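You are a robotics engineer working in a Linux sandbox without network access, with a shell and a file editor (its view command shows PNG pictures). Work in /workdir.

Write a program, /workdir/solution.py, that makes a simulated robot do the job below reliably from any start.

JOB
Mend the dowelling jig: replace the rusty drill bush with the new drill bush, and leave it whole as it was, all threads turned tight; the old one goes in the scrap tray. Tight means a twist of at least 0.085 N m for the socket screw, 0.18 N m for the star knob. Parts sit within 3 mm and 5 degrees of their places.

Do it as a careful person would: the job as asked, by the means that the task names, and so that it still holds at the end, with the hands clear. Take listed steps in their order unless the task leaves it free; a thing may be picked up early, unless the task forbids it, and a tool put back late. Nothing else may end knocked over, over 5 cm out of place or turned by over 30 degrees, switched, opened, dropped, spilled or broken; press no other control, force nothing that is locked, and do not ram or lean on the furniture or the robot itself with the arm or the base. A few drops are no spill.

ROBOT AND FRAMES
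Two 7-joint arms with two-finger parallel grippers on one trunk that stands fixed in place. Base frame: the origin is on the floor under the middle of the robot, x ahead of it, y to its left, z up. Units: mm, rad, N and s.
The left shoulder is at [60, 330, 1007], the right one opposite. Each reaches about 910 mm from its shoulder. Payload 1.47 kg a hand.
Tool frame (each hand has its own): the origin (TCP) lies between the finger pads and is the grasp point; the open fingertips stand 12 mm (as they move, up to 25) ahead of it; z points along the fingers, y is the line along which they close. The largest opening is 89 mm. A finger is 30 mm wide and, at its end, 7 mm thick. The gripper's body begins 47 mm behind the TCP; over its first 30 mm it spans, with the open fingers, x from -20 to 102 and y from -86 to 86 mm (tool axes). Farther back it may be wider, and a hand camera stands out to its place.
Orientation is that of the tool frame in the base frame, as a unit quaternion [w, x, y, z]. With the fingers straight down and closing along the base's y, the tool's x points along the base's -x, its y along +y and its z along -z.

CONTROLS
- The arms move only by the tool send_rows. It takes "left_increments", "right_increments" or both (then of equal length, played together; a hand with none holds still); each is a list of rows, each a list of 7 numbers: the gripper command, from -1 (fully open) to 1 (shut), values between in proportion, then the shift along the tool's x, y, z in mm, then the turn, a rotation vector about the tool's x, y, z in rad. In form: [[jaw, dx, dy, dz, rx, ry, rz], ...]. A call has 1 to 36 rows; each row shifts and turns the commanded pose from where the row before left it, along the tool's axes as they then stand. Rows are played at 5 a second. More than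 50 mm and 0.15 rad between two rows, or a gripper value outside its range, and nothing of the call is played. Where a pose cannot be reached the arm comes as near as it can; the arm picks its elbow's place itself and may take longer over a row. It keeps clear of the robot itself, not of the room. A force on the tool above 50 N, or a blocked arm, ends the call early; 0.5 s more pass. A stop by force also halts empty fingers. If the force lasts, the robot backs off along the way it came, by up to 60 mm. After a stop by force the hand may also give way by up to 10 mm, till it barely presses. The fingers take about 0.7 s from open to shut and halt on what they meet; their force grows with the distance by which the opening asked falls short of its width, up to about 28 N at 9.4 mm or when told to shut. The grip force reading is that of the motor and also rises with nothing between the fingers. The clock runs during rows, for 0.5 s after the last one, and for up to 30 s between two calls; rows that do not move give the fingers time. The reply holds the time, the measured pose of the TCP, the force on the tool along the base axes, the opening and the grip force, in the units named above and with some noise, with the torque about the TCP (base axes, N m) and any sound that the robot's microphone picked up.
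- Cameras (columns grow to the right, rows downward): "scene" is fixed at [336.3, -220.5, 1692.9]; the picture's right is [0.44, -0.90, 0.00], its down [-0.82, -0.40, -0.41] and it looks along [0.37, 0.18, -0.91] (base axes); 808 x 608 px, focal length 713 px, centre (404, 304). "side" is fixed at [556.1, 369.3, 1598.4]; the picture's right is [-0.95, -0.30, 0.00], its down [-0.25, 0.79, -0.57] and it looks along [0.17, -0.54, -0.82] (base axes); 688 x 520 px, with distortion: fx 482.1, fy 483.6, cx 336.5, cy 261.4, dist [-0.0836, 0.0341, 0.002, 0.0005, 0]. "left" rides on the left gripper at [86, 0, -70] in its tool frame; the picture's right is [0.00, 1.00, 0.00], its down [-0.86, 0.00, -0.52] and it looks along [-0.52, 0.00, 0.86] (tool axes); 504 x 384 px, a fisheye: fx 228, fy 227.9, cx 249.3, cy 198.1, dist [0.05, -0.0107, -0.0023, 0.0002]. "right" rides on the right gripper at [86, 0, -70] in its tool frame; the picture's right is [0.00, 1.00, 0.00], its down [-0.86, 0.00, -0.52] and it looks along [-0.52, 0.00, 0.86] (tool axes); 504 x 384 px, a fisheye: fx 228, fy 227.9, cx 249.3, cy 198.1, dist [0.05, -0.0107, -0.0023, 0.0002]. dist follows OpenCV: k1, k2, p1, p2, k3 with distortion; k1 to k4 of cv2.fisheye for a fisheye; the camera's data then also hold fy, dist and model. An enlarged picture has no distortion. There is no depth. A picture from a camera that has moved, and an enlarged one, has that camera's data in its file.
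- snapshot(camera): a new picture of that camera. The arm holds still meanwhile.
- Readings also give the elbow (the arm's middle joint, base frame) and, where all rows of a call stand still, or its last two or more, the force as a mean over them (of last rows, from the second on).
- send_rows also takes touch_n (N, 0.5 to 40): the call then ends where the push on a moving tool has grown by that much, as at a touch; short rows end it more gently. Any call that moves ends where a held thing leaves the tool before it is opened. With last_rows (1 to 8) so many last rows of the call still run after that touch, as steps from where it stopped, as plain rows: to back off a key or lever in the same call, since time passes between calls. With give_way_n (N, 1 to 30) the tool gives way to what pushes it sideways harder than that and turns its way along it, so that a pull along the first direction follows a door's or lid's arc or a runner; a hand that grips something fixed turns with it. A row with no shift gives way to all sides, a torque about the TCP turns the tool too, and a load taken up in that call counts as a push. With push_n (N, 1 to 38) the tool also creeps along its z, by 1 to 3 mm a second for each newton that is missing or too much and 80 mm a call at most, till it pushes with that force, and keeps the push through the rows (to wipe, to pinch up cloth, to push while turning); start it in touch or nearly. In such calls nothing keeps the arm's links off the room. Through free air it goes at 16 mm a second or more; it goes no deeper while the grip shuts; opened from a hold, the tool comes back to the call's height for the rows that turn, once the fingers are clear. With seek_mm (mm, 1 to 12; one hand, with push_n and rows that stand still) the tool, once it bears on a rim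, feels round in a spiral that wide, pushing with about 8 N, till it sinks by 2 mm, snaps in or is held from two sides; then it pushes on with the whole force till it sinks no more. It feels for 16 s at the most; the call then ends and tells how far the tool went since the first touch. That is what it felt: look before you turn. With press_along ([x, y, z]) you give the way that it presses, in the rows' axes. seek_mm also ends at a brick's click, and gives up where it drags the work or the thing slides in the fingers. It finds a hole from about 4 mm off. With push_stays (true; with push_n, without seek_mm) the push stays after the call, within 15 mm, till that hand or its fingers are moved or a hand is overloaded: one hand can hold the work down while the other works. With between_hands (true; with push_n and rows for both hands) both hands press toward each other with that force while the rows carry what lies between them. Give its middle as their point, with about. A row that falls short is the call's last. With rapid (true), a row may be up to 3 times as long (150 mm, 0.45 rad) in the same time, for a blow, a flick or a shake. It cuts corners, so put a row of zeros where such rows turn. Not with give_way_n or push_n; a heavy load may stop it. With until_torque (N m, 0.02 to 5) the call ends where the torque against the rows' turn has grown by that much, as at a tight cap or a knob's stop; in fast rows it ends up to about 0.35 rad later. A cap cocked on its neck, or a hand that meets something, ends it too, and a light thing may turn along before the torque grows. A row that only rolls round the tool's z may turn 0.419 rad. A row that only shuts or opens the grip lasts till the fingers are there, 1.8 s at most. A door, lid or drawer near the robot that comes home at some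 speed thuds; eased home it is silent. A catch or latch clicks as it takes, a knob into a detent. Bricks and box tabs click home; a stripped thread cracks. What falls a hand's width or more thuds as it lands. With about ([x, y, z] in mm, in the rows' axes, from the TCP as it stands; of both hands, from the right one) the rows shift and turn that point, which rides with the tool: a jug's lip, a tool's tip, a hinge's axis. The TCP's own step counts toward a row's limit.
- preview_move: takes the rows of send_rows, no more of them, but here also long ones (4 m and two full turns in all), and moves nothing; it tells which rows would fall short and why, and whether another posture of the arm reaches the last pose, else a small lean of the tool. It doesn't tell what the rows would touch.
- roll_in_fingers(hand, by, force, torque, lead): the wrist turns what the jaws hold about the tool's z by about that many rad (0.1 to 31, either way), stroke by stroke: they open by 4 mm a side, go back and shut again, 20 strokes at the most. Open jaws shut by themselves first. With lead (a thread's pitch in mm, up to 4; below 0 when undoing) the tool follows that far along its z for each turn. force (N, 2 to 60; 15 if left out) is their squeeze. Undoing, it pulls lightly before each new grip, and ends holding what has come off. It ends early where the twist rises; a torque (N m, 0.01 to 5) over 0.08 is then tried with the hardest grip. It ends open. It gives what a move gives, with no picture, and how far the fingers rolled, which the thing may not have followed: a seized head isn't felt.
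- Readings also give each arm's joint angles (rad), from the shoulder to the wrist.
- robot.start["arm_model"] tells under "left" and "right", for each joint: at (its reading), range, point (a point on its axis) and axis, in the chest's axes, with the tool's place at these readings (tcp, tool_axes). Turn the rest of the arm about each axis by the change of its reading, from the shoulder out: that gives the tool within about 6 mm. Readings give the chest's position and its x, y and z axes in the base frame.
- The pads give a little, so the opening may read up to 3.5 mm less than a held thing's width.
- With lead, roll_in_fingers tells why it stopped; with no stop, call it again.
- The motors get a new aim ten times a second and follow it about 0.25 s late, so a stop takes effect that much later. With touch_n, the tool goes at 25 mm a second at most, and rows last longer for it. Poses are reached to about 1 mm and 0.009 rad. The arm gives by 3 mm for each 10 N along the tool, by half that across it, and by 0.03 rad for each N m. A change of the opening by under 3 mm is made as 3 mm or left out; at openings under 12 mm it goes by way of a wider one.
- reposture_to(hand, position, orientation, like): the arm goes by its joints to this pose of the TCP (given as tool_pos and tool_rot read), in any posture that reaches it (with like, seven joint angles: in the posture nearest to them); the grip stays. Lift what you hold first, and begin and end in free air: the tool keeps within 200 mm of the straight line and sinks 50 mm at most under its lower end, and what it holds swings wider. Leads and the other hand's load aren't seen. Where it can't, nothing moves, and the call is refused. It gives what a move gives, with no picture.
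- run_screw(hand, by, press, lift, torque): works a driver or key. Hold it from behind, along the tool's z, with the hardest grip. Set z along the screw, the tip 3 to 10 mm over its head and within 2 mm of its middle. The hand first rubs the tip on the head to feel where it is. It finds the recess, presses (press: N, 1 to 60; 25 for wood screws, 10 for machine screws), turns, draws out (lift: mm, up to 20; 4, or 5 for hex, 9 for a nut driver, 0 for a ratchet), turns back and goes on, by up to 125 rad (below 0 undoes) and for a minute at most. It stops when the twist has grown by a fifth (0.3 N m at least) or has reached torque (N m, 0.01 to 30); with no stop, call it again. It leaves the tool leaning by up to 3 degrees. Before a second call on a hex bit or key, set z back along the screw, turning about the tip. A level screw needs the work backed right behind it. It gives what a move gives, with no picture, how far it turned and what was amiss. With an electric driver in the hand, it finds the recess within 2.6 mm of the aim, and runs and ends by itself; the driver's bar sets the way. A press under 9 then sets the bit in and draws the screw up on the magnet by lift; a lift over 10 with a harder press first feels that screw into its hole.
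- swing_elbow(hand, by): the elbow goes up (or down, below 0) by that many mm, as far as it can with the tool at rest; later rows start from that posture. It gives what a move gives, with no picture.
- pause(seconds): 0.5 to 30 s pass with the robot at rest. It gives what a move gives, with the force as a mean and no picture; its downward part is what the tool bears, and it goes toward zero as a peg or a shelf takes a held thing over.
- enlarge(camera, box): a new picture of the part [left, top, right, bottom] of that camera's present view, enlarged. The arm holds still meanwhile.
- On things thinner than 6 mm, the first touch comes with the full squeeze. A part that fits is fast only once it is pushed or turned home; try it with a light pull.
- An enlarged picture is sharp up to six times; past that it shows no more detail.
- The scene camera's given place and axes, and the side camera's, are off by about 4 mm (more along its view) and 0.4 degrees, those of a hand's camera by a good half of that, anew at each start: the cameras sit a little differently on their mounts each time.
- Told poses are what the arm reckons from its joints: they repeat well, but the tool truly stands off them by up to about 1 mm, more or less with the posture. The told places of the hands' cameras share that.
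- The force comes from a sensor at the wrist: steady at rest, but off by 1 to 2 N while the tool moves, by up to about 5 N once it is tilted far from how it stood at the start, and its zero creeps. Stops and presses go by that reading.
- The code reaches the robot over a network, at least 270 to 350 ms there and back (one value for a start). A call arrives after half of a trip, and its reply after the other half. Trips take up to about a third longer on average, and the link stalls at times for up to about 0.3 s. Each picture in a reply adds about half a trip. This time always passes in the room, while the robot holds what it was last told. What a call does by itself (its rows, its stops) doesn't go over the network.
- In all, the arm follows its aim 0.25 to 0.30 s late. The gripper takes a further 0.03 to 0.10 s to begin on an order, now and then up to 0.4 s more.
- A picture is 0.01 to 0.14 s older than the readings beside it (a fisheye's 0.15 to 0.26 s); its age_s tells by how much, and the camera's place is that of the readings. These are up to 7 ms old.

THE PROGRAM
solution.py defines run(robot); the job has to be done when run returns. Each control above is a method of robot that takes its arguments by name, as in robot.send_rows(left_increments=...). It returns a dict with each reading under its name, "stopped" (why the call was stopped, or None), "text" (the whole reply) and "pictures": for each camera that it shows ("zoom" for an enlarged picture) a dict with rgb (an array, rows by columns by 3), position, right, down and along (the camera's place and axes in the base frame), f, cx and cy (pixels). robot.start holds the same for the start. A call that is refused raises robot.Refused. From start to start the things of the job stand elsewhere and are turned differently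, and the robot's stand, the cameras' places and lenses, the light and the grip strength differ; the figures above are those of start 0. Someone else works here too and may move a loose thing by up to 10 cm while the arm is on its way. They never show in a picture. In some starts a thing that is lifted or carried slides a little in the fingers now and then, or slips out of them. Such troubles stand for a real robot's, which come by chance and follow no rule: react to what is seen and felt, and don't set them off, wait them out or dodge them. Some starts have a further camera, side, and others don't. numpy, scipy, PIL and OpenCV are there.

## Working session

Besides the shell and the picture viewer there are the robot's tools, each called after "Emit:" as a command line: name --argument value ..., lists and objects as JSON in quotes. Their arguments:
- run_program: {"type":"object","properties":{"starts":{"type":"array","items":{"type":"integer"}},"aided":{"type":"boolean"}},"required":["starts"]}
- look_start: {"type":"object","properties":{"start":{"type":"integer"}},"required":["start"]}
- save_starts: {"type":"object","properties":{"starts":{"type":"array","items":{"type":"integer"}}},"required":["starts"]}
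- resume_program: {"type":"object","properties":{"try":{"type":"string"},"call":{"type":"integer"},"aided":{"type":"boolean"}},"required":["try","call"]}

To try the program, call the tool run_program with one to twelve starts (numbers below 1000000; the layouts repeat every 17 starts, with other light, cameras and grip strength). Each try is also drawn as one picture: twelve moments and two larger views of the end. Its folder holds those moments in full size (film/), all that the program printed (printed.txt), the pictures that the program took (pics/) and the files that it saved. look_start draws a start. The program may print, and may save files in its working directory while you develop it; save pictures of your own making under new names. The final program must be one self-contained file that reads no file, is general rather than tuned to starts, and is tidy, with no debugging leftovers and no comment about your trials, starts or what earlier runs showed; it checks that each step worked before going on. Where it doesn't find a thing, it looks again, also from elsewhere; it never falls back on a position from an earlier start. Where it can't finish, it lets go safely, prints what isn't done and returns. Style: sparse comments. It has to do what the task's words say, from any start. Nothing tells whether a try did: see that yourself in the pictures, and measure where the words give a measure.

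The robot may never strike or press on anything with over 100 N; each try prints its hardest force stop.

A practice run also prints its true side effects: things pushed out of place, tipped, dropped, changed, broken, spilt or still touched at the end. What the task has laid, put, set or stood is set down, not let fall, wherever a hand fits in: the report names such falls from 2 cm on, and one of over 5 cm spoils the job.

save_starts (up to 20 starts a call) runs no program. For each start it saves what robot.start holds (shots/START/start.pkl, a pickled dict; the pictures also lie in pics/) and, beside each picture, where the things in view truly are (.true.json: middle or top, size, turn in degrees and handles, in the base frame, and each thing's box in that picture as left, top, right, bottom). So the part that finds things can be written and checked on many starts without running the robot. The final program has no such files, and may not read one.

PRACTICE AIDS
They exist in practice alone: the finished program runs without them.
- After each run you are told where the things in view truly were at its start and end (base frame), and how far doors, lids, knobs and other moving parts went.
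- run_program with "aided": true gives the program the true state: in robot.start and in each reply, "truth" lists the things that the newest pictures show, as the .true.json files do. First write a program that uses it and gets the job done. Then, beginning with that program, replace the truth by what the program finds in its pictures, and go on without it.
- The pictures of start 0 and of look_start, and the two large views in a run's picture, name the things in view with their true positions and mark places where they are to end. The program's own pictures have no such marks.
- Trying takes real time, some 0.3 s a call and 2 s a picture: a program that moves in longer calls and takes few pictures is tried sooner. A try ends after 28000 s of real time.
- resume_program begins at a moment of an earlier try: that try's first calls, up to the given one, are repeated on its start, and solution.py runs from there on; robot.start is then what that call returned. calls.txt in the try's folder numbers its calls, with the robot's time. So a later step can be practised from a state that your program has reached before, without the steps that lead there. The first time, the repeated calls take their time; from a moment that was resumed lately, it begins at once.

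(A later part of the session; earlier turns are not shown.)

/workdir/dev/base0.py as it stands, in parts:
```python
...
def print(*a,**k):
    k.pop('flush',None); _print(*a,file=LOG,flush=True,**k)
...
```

```bash
cd /workdir; cat dev/e7.py; cat mont.py; python3 -c "
import json
d=json.load(open('shots/0/pics/000_scene.true.json'))
print(json.dumps(d)[:5000])"
```

```text
def run(robot):
    R=setup(robot); a=R.right; a.jaw=1
    a.to([700,-230,860]); a.to([700,-230,785],step=20); a.to([700,-230,775],step=2,touch_n=2); a.grip(42); a.to([700,-230,870]); look(R,a,[700,-230,760],30,'knob')
    J,y=jigtruth(R); H=a.pick(y); a.jaw=jaw(28)
    a.to(J(0,17,870),H); R.snap('right')
    a.to(J(0,17,825.5),step=15); a.grip(0)
    a.to(J(0,17,860),step=8)
    a.to([600,-230,860]); a.to([600,-230,786],step=20); a.to([600,-230,778],step=2,touch_n=2); a.rep('bar down'); a.grip(30); a.to([600,-230,870]); look(R,a,[600,-230,760],65,'bar')
    S=5*np.pi/3
    for u in (57,-57):
        J,y=jigtruth(R); a.jaw=jaw(17)
        a.to(J(u,-10,850)); a.rows(rollrows(a.jaw,2.65-q7(a)))
        P=J(u,-10,818.8); a.to(P,step=10); a.settle(P); a.rep('at screw')
        for i in range(11):
            stroke(a,-S,17,a.p if i==0 else P+[0,0,i*5/6],i>0); a.rep('out%d'%i); short(R,'screw','body')
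            if i>=5:
                f0=a.force[2]; p=a.p.copy(); a.to(p+[0,0,2],step=1,still=2); a.rep('  pull')
                if a.force[2]>-2: 
                    a.to(p+[0,0,4],step=1,still=2); a.rep('  pull2'); short(R,'screw'); a.to(p+[0,0,.5],step=2); break
                a.to(p,step=2)
        a.grip(17); short(R,'screw'); a.to(J(u,-10,865)); look(R,a,J(u,-10,800),25,'screw up'); short(R,'screw')
    J,y=jigtruth(R); a.jaw=jaw(66)
    a.to(J(0,0,870),H); look(R,a,J(0,0,790),85,'screws up')
    P=J(0,0,783+22.4-1); a.to(P,step=20); a.settle(P); a.grip(0); a.rep('plate')
    a.to(P+[0,0,12],step=2,still=2); a.rep('lift'); short(R,'screw','plate','body','bush')
    a.to(P+[0,0,50],step=4,still=2); a.rep('lift'); short(R,'screw','plate','body','bush')
    R.zoom('right',[130,40,370,280],'plate held')
    Q=np.array([640,30,P[2]-34]); a.to(Q+[0,0,84]); a.to(Q+[0,0,14],step=15); short(R,'screw','plate')
    a.to(Q-[0,0,3],step=2,touch_n=4); a.rep('plate down'); short(R,'screw','plate'); a.grip(66); short(R,'screw','plate')
    a.to(Q+[0,0,90]); look(R,a,[640,30,760],85,'plate on mat')
    a.jaw=jaw(24); a.to(J(0,-10,870)); look(R,a,J(0,0,785),85,'open jig')
    print('CALL',R.ncall)
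    R.save()
import sys,cv2,numpy as np
def mont(files,out,cols=2,w=808,h=608):
    ims=[]
    for f in files:
        im=cv2.imread(f) if isinstance(f,str) else f
        s=min(w/im.shape[1],h/im.shape[0])
        im=cv2.resize(im,None,fx=s,fy=s,interpolation=cv2.INTER_AREA if s<1 else cv2.INTER_CUBIC)
        c=np.zeros((h,w,3),np.uint8); c[:min(h,im.shape[0]),:min(w,im.shape[1])]=im[:h,:w]
        if isinstance(f,str): cv2.putText(c,f.split('/')[-1][:-4],(5,18),0,0.55,(0,0,255),2)
        ims.append(c)
    while len(ims)%cols: ims.append(np.zeros((h,w,3),np.uint8))
    cv2.imwrite(out,np.vstack([np.hstack(ims[i:i+cols]) for i in range(0,len(ims),cols)]))
if __name__=='__main__':
    cols=int(sys.argv[1]); w=int(sys.argv[2])
    mont(sys.argv[3:],'m.png',cols,w,int(w*0.76))
{"time_s": 0.0, "things": [{"name": "dowelling jig body", "centre": [637.0, -106.0, 782.0], "size": [144.0, 56.0, 67.0], "yaw": -43.0, "tilt": 0, "foot_top_z": [749.0, 816.0], "box": [366, 321, 479, 398]}, {"name": "drill bush", "centre": [607.0, -91.0, 779.0], "size": [20.0, 19.0, 40.0], "yaw": -43.0, "tilt": 0, "foot_top_z": [759.0, 799.0], "box": [398, 360, 409, 372]}, {"name": "drill bush", "centre": [662.0, 167.0, 769.0], "size": [20.0, 19.0, 40.0], "yaw": -64.0, "tilt": 0, "foot_top_z": [749.0, 789.0], "box": [252, 255, 266, 276]}, {"name": "drill bush", "centre": [654.0, -135.0, 779.0], "size": [20.0, 19.0, 40.0], "yaw": -43.0, "tilt": 0, "foot_top_z": [759.0, 799.0], "box": [442, 344, 453, 356]}, {"name": "keeper plate", "centre": [637.0, -106.0, 792.0], "size": [136.0, 52.0, 19.0], "yaw": -43.0, "tilt": 0, "foot_top_z": [783.0, 802.0], "box": [369, 319, 477, 389]}, {"name": "stop bar", "centre": [649.0, -93.0, 801.0], "size": [100.0, 18.0, 16.0], "yaw": -43.0, "tilt": 0, "foot_top_z": [793.0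, 809.0], "box": [381, 319, 456, 359]}, {"name": "socket screw", "centre": [589.0, -74.0, 786.0], "size": [10.0, 10.0, 26.0], "yaw": -43.0, "tilt": 0, "foot_top_z": [773.0, 799.0], "box": [382, 368, 389, 377]}, {"name": "socket screw", "centre": [672.0, -152.0, 786.0], "size": [10.0, 10.0, 26.0], "yaw": -43.0, "tilt": 0, "foot_top_z": [773.0, 799.0], "box": [461, 339, 469, 348]}, {"name": "star knob", "centre": [649.0, -93.0, 820.0], "size": [32.0, 28.0, 22.0], "yaw": -43.0, "tilt": 0, "foot_top_z": [809.0, 831.0], "box": [407, 320, 430, 345]}, {"name": "rusty drill bush", "centre": [630.0, -113.0, 779.0], "size": [20.0, 19.0, 40.0], "yaw": -43.0, "tilt": 0, "foot_top_z": [759.0, 799.0], "box": [420, 352, 431, 364]}, {"name": "scrap tray", "top": [790.0, -350.0, 753.0], "size": [100.0, 76.0], "yaw": -90.0}, {"name": "tee handle hex key", "centre": [633.0, -349.0, 810.0], "size": [76.0, 20.0, 112.0], "yaw": -90.0, "tilt": 2, "foot_top_z": [753.0, 867.0], "box": [572, 400, 639, 442]}, {"name": "jig repair job board", "centre": [705.0, -100.0, 767.0], "size": [640.0, 310.0, 54.0], "yaw": -90.0, "tilt": 0, "foot_top_z": [740.0, 794.0], "box": [206, 159, 685, 523]}]}
```

View /workdir/start0/pics/000_scene.png

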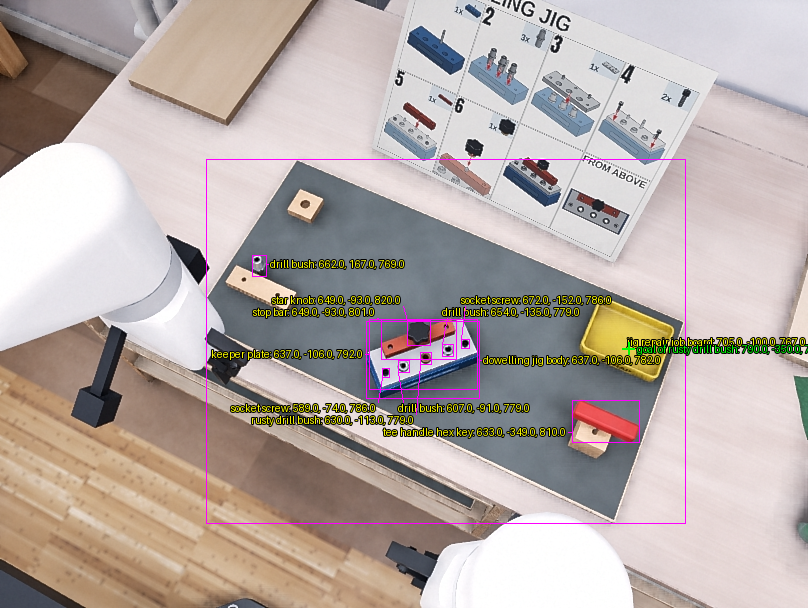

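```bash
cd /workdir; cat > lay.py <<'E'
import json,numpy as np,pickle
for s in range(17):
    T=[]
    for c in('scene','side','left','right'):
        try: T+=json.load(open(f'shots/{s}/pics/000_{c}.true.json'))['things']
        except Exception as e: pass
    g=lambda n:[t for t in T if t['name']==n]
    b=g('dowelling jig body')[0]; nb=[t for t in g('drill bush') if t['foot_top_z'][0]<755][0]
    k=g('tee handle hex key')[0]; tr=g('scrap tray')[0]; bd=g('jig repair job board')[0]
    y=np.radians(b['yaw']); c=np.array(b['centre'][:2]); M=np.array([[np.cos(y),-np.sin(y)],[np.sin(y),np.cos(y)]])
    sr=np.array([60,-330]); sl=np.array([60,330])
    d=lambda p,s:int(np.linalg.norm(np.array(p[:2])-s))
    st=pickle.load(open(f'shots/{s}/start.pkl','rb'))
    print(s,'board',bd['centre'][:2],'jig',c,b['yaw'],'scrR',[d(c+M@[u,-10],sr) for u in(-57,57)],'scrL',[d(c+M@[u,-10],sl) for u in(-57,57)],'new',nb['centre'],nb['tilt'],'L',d(nb['centre'],sl),'R',d(nb['centre'],sr),'key',d(k['centre'],sr),k['yaw'],'tray',d(tr['top'],sr),'chest',st['chest position'])
E
python3 lay.py; python3 mont.py 4 480 $(for i in 0 1 2 3 4 5 6 7 8 9 10 11 12 13 14 15; do echo shots/$i/pics/000_scene.png; done)
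```

```text
0 board [705.0, -100.0] jig [ 637. -106.] -43.0 scrR [587, 637] scrL [665, 779] new [662.0, 167.0, 769.0] 0 L 623 R 780 key 573 -90.0 tray 730 chest [0.1, 0.1, 1007.1]
1 board [705.0, -100.0] jig [ 619. -166.] -105.0 scrR [606, 546] scrL [714, 765] new [832.0, 131.0, 769.0] 0 L 797 R 899 key 573 -90.0 tray 730 chest [0.2, 0.2, 1007.1]Traceback (most recent call last):
  File "/workdir/lay.py", line 9, in <module>
    k=g('tee handle hex key')[0]; tr=g('scrap tray')[0]; bd=g('jig repair job board')[0]
                                                            ~~~~~~~~~~~~~~~~~~~~~~~~~^^^
IndexError: list index out of range
```

View /workdir/m.png

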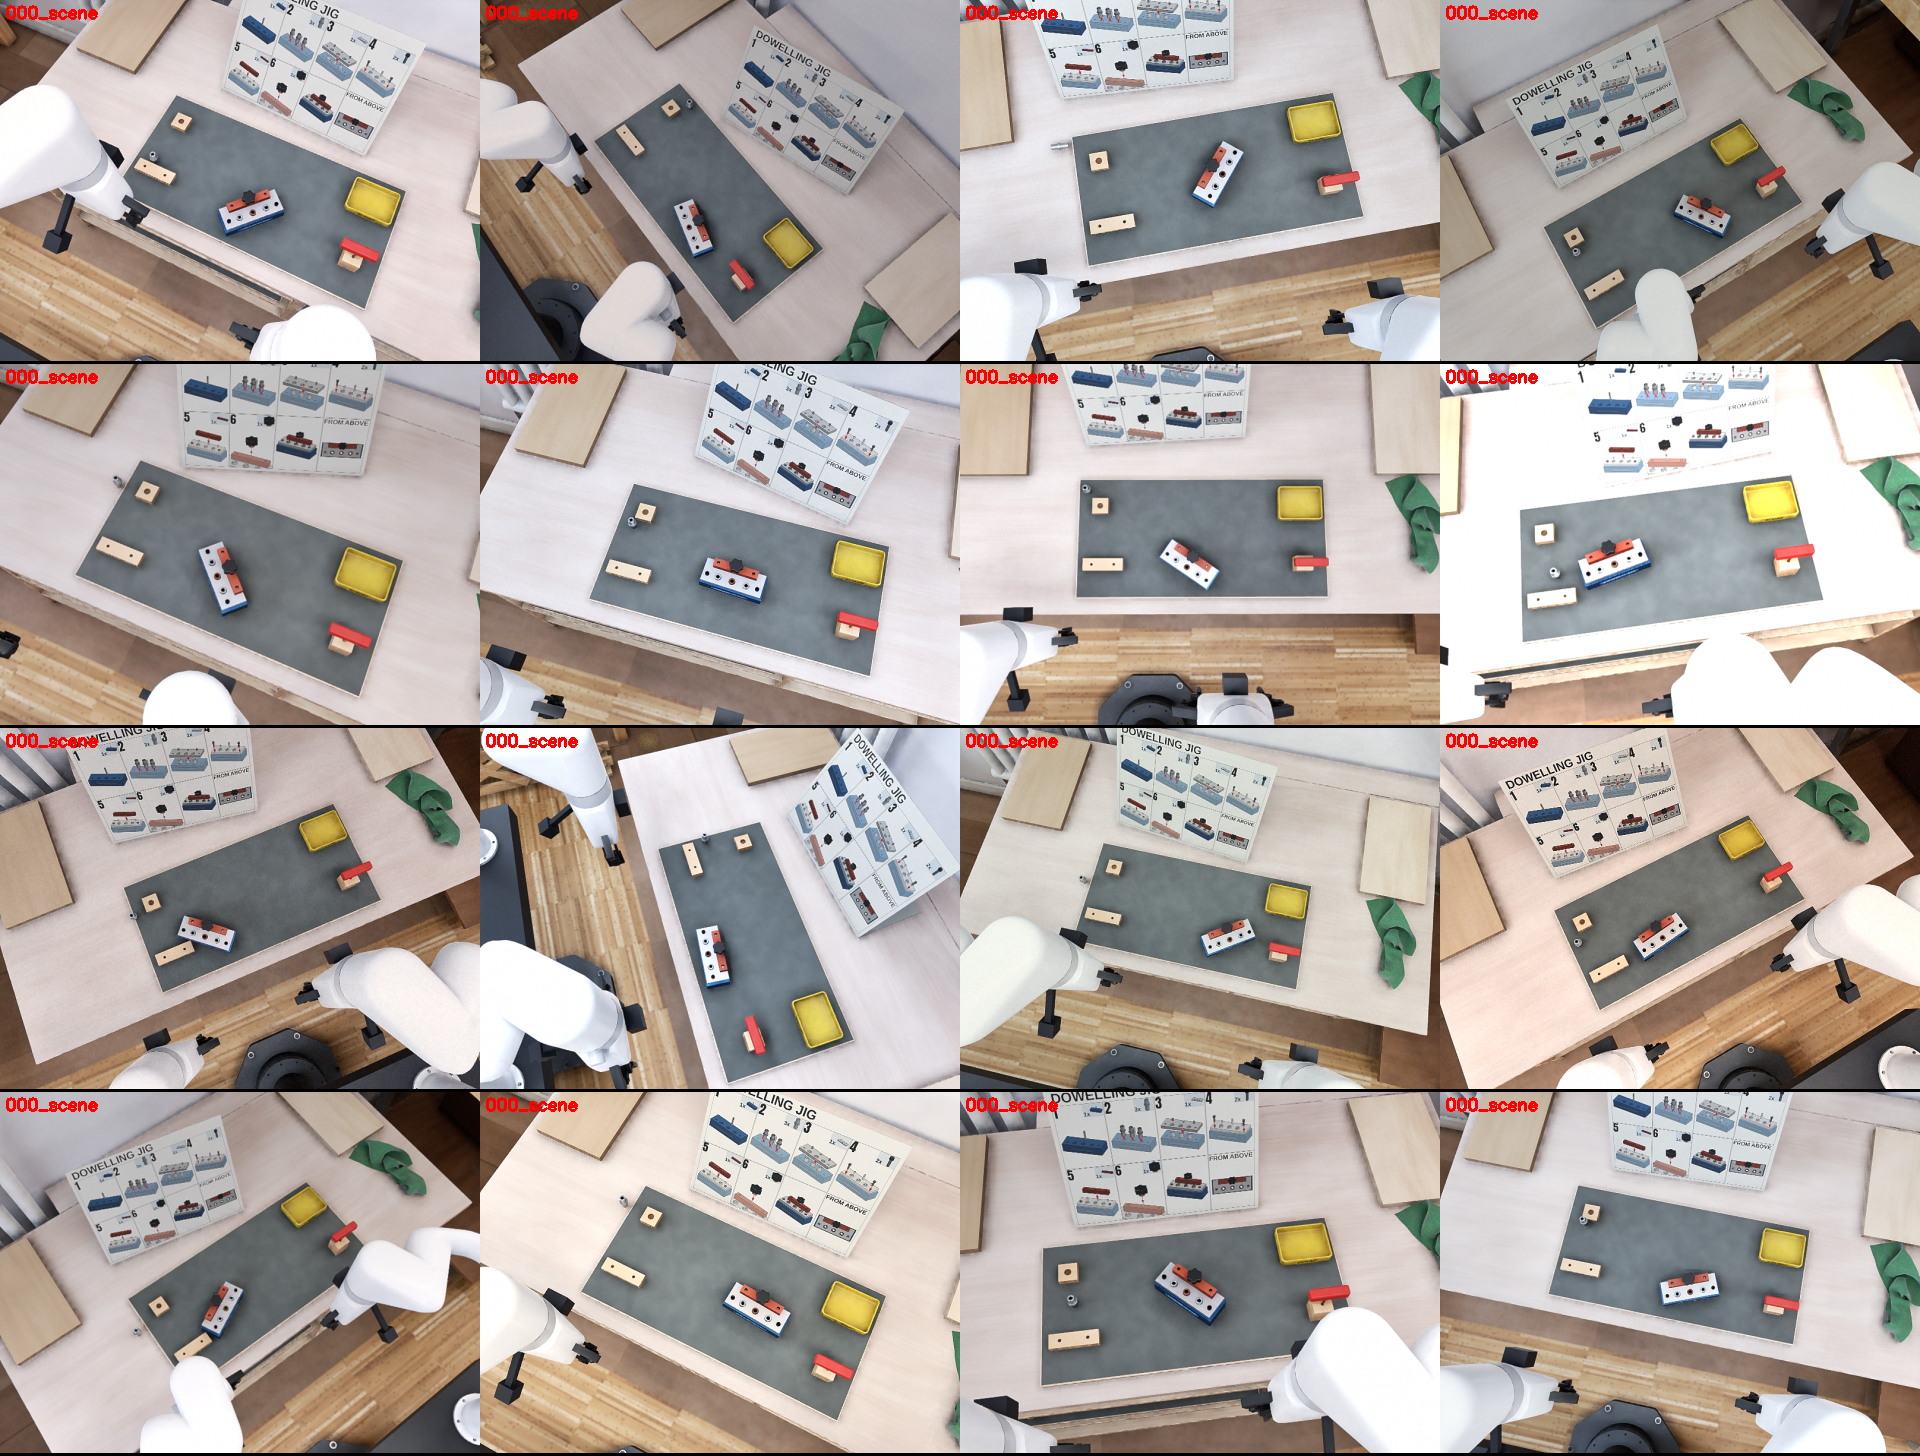

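```bash
cd /workdir; sed -i "s/bd=g('jig repair job board')\[0\]/bd={'centre':[tr['top'][0]-85,tr['top'][1]+250]}/" lay.py; python3 lay.py; python3 -c "
import pickle,json
st=pickle.load(open('/workdir/shots/0/start.pkl','rb'))
print(st.keys()); print(json.dumps(st['arm_model']))
for s in range(17):
  st=pickle.load(open(f'/workdir/shots/{s}/start.pkl','rb')); print(s,st['left_tool_pos'],st['left_joint angles'],st['right_tool_pos'],st['right_joint angles'])
"
```

```text
0 board [705.0, -100.0] jig [ 637. -106.] -43.0 scrR [587, 637] scrL [665, 779] new [662.0, 167.0, 769.0] 0 L 623 R 780 key 573 -90.0 tray 730 chest [0.1, 0.1, 1007.1]
1 board [705.0, -100.0] jig [ 619. -166.] -105.0 scrR [606, 546] scrL [714, 765] new [832.0, 131.0, 769.0] 0 L 797 R 899 key 573 -90.0 tray 730 chest [0.2, 0.2, 1007.1]
2 board [705.0, -200.0] jig [ 704. -205.] -40.0 scrR [613, 685] scrL [780, 894] new [840.0, 148.0, 749.0] 82 L 800 R 914 key 585 -90.0 tray 739 chest [0.0, -0.0, 1007.1]
3 board [705.0, -100.0] jig [ 656. -158.] -147.0 scrR [672, 562] scrL [780, 745] new [743.0, 171.0, 769.0] 0 L 701 R 847 key 573 -90.0 tray 730 chest [-0.1, 0.0, 1007.2]
4 board [705.0, -150.0] jig [ 663. -128.] -135.0 scrR [683, 580] scrL [757, 741] new [782.0, 184.0, 760.0] 0 L 736 R 886 key 577 -90.0 tray 733 chest [0.0, -0.1, 1007.1]
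5 board [755.0, -200.0] jig [ 723. -186.] -93.0 scrR [686, 655] scrL [800, 866] new [797.0, 78.0, 769.0] 0 L 778 R 842 key 634 -90.0 tray 789 chest [-0.0, -0.1, 1007.0]
6 board [705.0, -200.0] jig [ 634. -168.] -124.0 scrR [635, 547] scrL [745, 759] new [826.0, 93.0, 769.0] 0 L 801 R 875 key 585 -90.0 tray 739 chest [0.1, -0.1, 1007.0]
7 board [705.0, -100.0] jig [688.  12.] -76.0 scrR [722, 693] scrL [660, 735] new [685.0, 138.0, 769.0] 0 L 653 R 780 key 573 -90.0 tray 730 chest [0.3, -0.0, 1006.8]
8 board [705.0, -100.0] jig [648.  53.] -130.0 scrR [753, 644] scrL [657, 627] new [766.0, 215.0, 769.0] 0 L 715 R 891 key 576 -90.0 tray 730 chest [-0.1, 0.2, 1007.0]
9 board [705.0, -150.0] jig [ 605. -185.] -95.0 scrR [576, 537] scrL [707, 779] new [685.0, 147.0, 769.0] 0 L 651 R 786 key 577 -90.0 tray 733 chest [-0.1, 0.2, 1007.2]
10 board [705.0, -150.0] jig [ 648. -256.] -57.0 scrR [560, 611] scrL [772, 884] new [728.0, 188.0, 760.0] 0 L 682 R 845 key 577 -90.0 tray 733 chest [-0.1, -0.1, 1007.1]
11 board [705.0, -50.0] jig [644.  41.] -83.0 scrR [709, 660] scrL [613, 676] new [734.0, 241.0, 769.0] 0 L 679 R 883 key 573 -90.0 tray 730 chest [-0.1, 0.2, 1007.0]
12 board [705.0, -100.0] jig [671.  27.] -63.0 scrR [703, 696] scrL [630, 723] new [758.0, 246.0, 760.0] 0 L 703 R 904 key 573 -90.0 tray 730 chest [0.0, -0.0, 1006.9]
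13 board [705.0, -50.0] jig [ 689. -113.] -95.0 scrR [681, 634] scrL [733, 791] new [791.0, 289.0, 760.0] 0 L 732 R 957 key 573 -90.0 tray 730 chest [-0.0, -0.0, 1007.0]
14 board [705.0, -100.0] jig [701. -91.] -134.0 scrR [731, 628] scrL [769, 748] new [713.0, 149.0, 769.0] 0 L 677 R 809 key 573 -90.0 tray 730 chest [-0.1, -0.0, 1007.0]
15 board [705.0, -100.0] jig [ 634. -135.] -68.0 scrR [595, 602] scrL [684, 784] new [755.0, 170.0, 769.0] 0 L 713 R 856 key 573 -90.0 tray 730 chest [0.2, -0.2, 1007.1]
16 board [705.0, -200.0] jig [ 648. -202.] -91.0 scrR [607, 581] scrL [748, 824] new [778.0, 136.0, 760.0] 0 L 743 R 855 key 585 -90.0 tray 739 chest [-0.1, 0.0, 1007.0]
dict_keys(['stopped', 'text', 'time_s', 'left_tool_pos', 'left_tool_rot', 'left_wrist_force', 'left_torque', 'left_gripper_width', 'left_grasp_force', 'left_joint angles', 'left_elbow', 'right_tool_pos', 'right_tool_rot', 'right_wrist_force', 'right_torque', 'right_gripper_width', 'right_grasp_force', 'right_joint angles', 'right_elbow', 'chest position', 'chest axes', 'pictures', 'arm_model'])
{"left": {"at": [0.4873, -0.01745, 0.08971, 1.83731, 0.00157, 1.32156, -2.56476], "range": [[-3.05433, 3.05433], [-2.02458, 2.05949], [-3.05433, 3.05433], [-0.05236, 3.15905], [-3.05433, 3.05433], [-1.65806, 3.10669], [-3.05433, 3.05433]], "point": [[60.0, 330.0, 0.0], [60.0, 330.0, 0.0], [55.5, 332.4, 293.0], [99.5, 303.7, 293.9], [393.7, 112.3, 284.5], [393.7, 112.3, 284.5], [457.4, 70.8, 187.5]], "axis": [[0.0, 0.0, -1.0], [0.4682, 0.8836, 0.0], [0.0154, -0.0081, -0.9999], [0.5455, 0.8381, 0.0016], [-0.8124, 0.5283, 0.2466], [0.5452, 0.8383, 0.0], [-0.0001, 0.0, 1.0]], "slides": [false, false, false, false, false, false, false], "tcp": [457.4, 70.8, 37.7], "tool_axes": [[-1.0, -0.0001, -0.0001], [-0.0001, 1.0,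 0.0], [0.0001, 0.0, -1.0]]}, "right": {"at": [1.24651, -0.83706, -0.69255, 2.21552, -0.49498, 1.62525, -2.43177], "range": [[-3.05433, 3.05433], [-2.02458, 2.05949], [-3.05433, 3.05433], [-0.05236, 3.15905], [-3.05433, 3.05433], [-1.65806, 3.10669], [-3.05433, 3.05433]], "point": [[60.0, -330.0, 0.0], [60.0, -330.0, 0.0], [-9.3, -536.3, 196.2], [31.1, -521.3, 226.2], [311.6, -328.7, 313.0], [311.6, -328.7, 313.0], [369.2, -279.1, 216.0]], "axis": [[0.0, 0.0, 1.0], [-0.9479, 0.3186, 0.0], [-0.2366, -0.704, 0.6697], [-0.5933, 0.6505, 0.4742], [0.7572, 0.6509, 0.0544], [-0.6519, 0.7583, -0.0001], [0.0001, 0.0, -1.0]], "slides": [false, false, false, false, false, false, false], "tcp": [369.2, -279.1, 66.2], "tool_axes": [[-1.0, -0.0002, -0.0001], [-0.0002, 1.0, 0.0], [0.0001, 0.0, -1.0]]}}
0 [457.4, 70.7, 1044.7] [0.487, -0.017, 0.089, 1.838, 0.002, 1.321, -2.566] [369.3, -278.8, 1073.2] [1.246, -0.838, -0.693, 2.215, -0.496, 1.625, -2.431]
1 [459.7, 58.1, 978.0] [0.504, 0.038, 0.094, 1.965, -0.005, 1.136, -2.543] [446.9, -307.8, 1003.9] [1.222, -0.585, -0.956, 2.213, -0.482, 1.323, -2.658]
2 [500.7, 106.3, 1038.0] [0.225, 0.051, 0.251, 1.78, -0.014, 1.311, -2.662] [389.8, -364.5, 1064.3] [-1.103, -0.723, 0.696, 2.206, 0.438, 1.536, 2.581]
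3 [458.1, 63.3, 1021.8] [0.48, 0.002, 0.11, 1.881, -0.002, 1.257, -2.552] [406.4, -282.4, 1108.6] [1.384, -0.756, -0.792, 2.012, -0.517, 1.693, -2.464]
4 [380.6, 88.7, 1100.0] [0.667, -0.251, -0.017, 1.922, -0.009, 1.475, -2.492] [397.5, -237.2, 1061.7] [1.321, -0.681, -0.757, 2.168, -0.449, 1.511, -2.426]
5 [389.2, 43.1, 1059.8] [0.581, -0.148, 0.126, 1.934, 0.017, 1.353, -2.44] [392.4, -244.6, 1077.8] [1.321, -0.705, -0.738, 2.135, -0.452, 1.569, -2.426]
6 [485.1, 95.8, 1021.6] [0.394, 0.024, 0.112, 1.855, -0.003, 1.262, -2.635] [395.5, -239.3, 1107.9] [1.351, -0.667, -0.73, 2.028, -0.424, 1.637, -2.431]
7 [417.3, 200.0, 1065.1] [0.665, -0.349, -0.262, 2.096, -0.091, 1.384, -2.709] [370.1, -126.8, 1078.5] [1.066, -0.4, -0.389, 2.08, -0.15, 1.436, -2.419]
8 [428.8, 174.7, 1023.6] [0.682, -0.274, -0.253, 2.15, -0.072, 1.255, -2.681] [441.8, -137.5, 1065.4] [1.457, -0.288, -0.86, 1.941, -0.22, 1.396, -2.485]
9 [462.3, 25.8, 1037.6] [0.424, 0.089, 0.234, 1.735, -0.021, 1.321, -2.477] [402.7, -350.7, 1043.0] [-1.077, -0.698, 0.747, 2.239, 0.456, 1.466, 2.63]
10 [462.8, -1.1, 1096.8] [0.445, 0.164, 0.274, 1.477, -0.045, 1.504, -2.424] [372.0, -382.7, 1088.0] [-1.018, -0.698, 0.571, 2.178, 0.354, 1.576, 2.581]
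11 [408.0, 219.0, 1029.4] [0.658, -0.403, -0.293, 2.238, -0.119, 1.295, -2.724] [431.4, -166.6, 1026.4] [1.443, -0.414, -0.874, 2.115, -0.325, 1.314, -2.445]
12 [453.6, 209.6, 1054.2] [1.204, -0.34, -0.775, 2.026, -0.241, 1.368, -2.634] [439.4, -145.5, 1032.1] [1.454, -0.321, -0.878, 2.051, -0.255, 1.307, -2.471]
13 [440.9, 141.0, 1019.2] [0.702, -0.182, -0.223, 2.08, -0.042, 1.239, -2.646] [383.8, -258.5, 1108.0] [1.309, -0.731, -0.698, 2.066, -0.447, 1.667, -2.435]
14 [369.6, 130.1, 1103.3] [1.059, -0.398, -0.38, 2.009, -0.143, 1.506, -2.424] [410.3, -213.1, 1027.4] [1.372, -0.602, -0.827, 2.211, -0.438, 1.384, -2.414]
15 [384.4, 73.9, 1083.7] [0.815, -0.222, -0.127, 1.939, -0.028, 1.424, -2.449] [422.9, -325.8, 1049.1] [-1.129, -0.686, 0.84, 2.164, 0.494, 1.487, 2.679]
16 [458.0, 71.6, 1047.6] [0.506, -0.019, 0.068, 1.831, 0.002, 1.328, -2.566] [376.8, -351.4, 1083.8] [-0.979, -0.723, 0.607, 2.187, 0.389, 1.581, 2.648]
```

```bash
cd /workdir; cat > ms.py <<'E'
import sys,pickle,cv2,numpy as np
# ms.py COLS W run:idx,idx ...
cols=int(sys.argv[1]); w=int(sys.argv[2]); ims=[]
import glob
for a in sys.argv[3:]:
    r,*ix=a.split(':'); d=glob.glob(f'runs/{r}*')[0] if '_' not in r else 'runs/'+r
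    S=pickle.load(open(d+'/shots.pkl','rb'))
    I=range(len(S)) if not ix else [int(i) for i in ix[0].split(',')]
    for i in I:
        p=S[i]; im=p['rgb'] if 'rgb' in p else cv2.imdecode(p['png'],1)[...,::-1]
        im=np.ascontiguousarray(im[...,::-1]); s=w/max(im.shape[:2]); im=cv2.resize(im,None,fx=s,fy=s,interpolation=cv2.INTER_AREA if s<1 else cv2.INTER_CUBIC)
        c=np.zeros((w,w,3),np.uint8); c[:im.shape[0],:im.shape[1]]=im[:w,:w]; cv2.putText(c,f"{r}:{i} {p.get('tag','')}",(4,16),0,.5,(0,0,255),1); ims.append(c)
while len(ims)%cols: ims.append(np.zeros_like(ims[0]))
cv2.imwrite('m.png',np.vstack([np.hstack(ims[i:i+cols]) for i in range(0,len(ims),cols)]))
E
python3 ms.py 4 480 007_start3 007_start7:3,4 009 010
```

```text
(no output)
```

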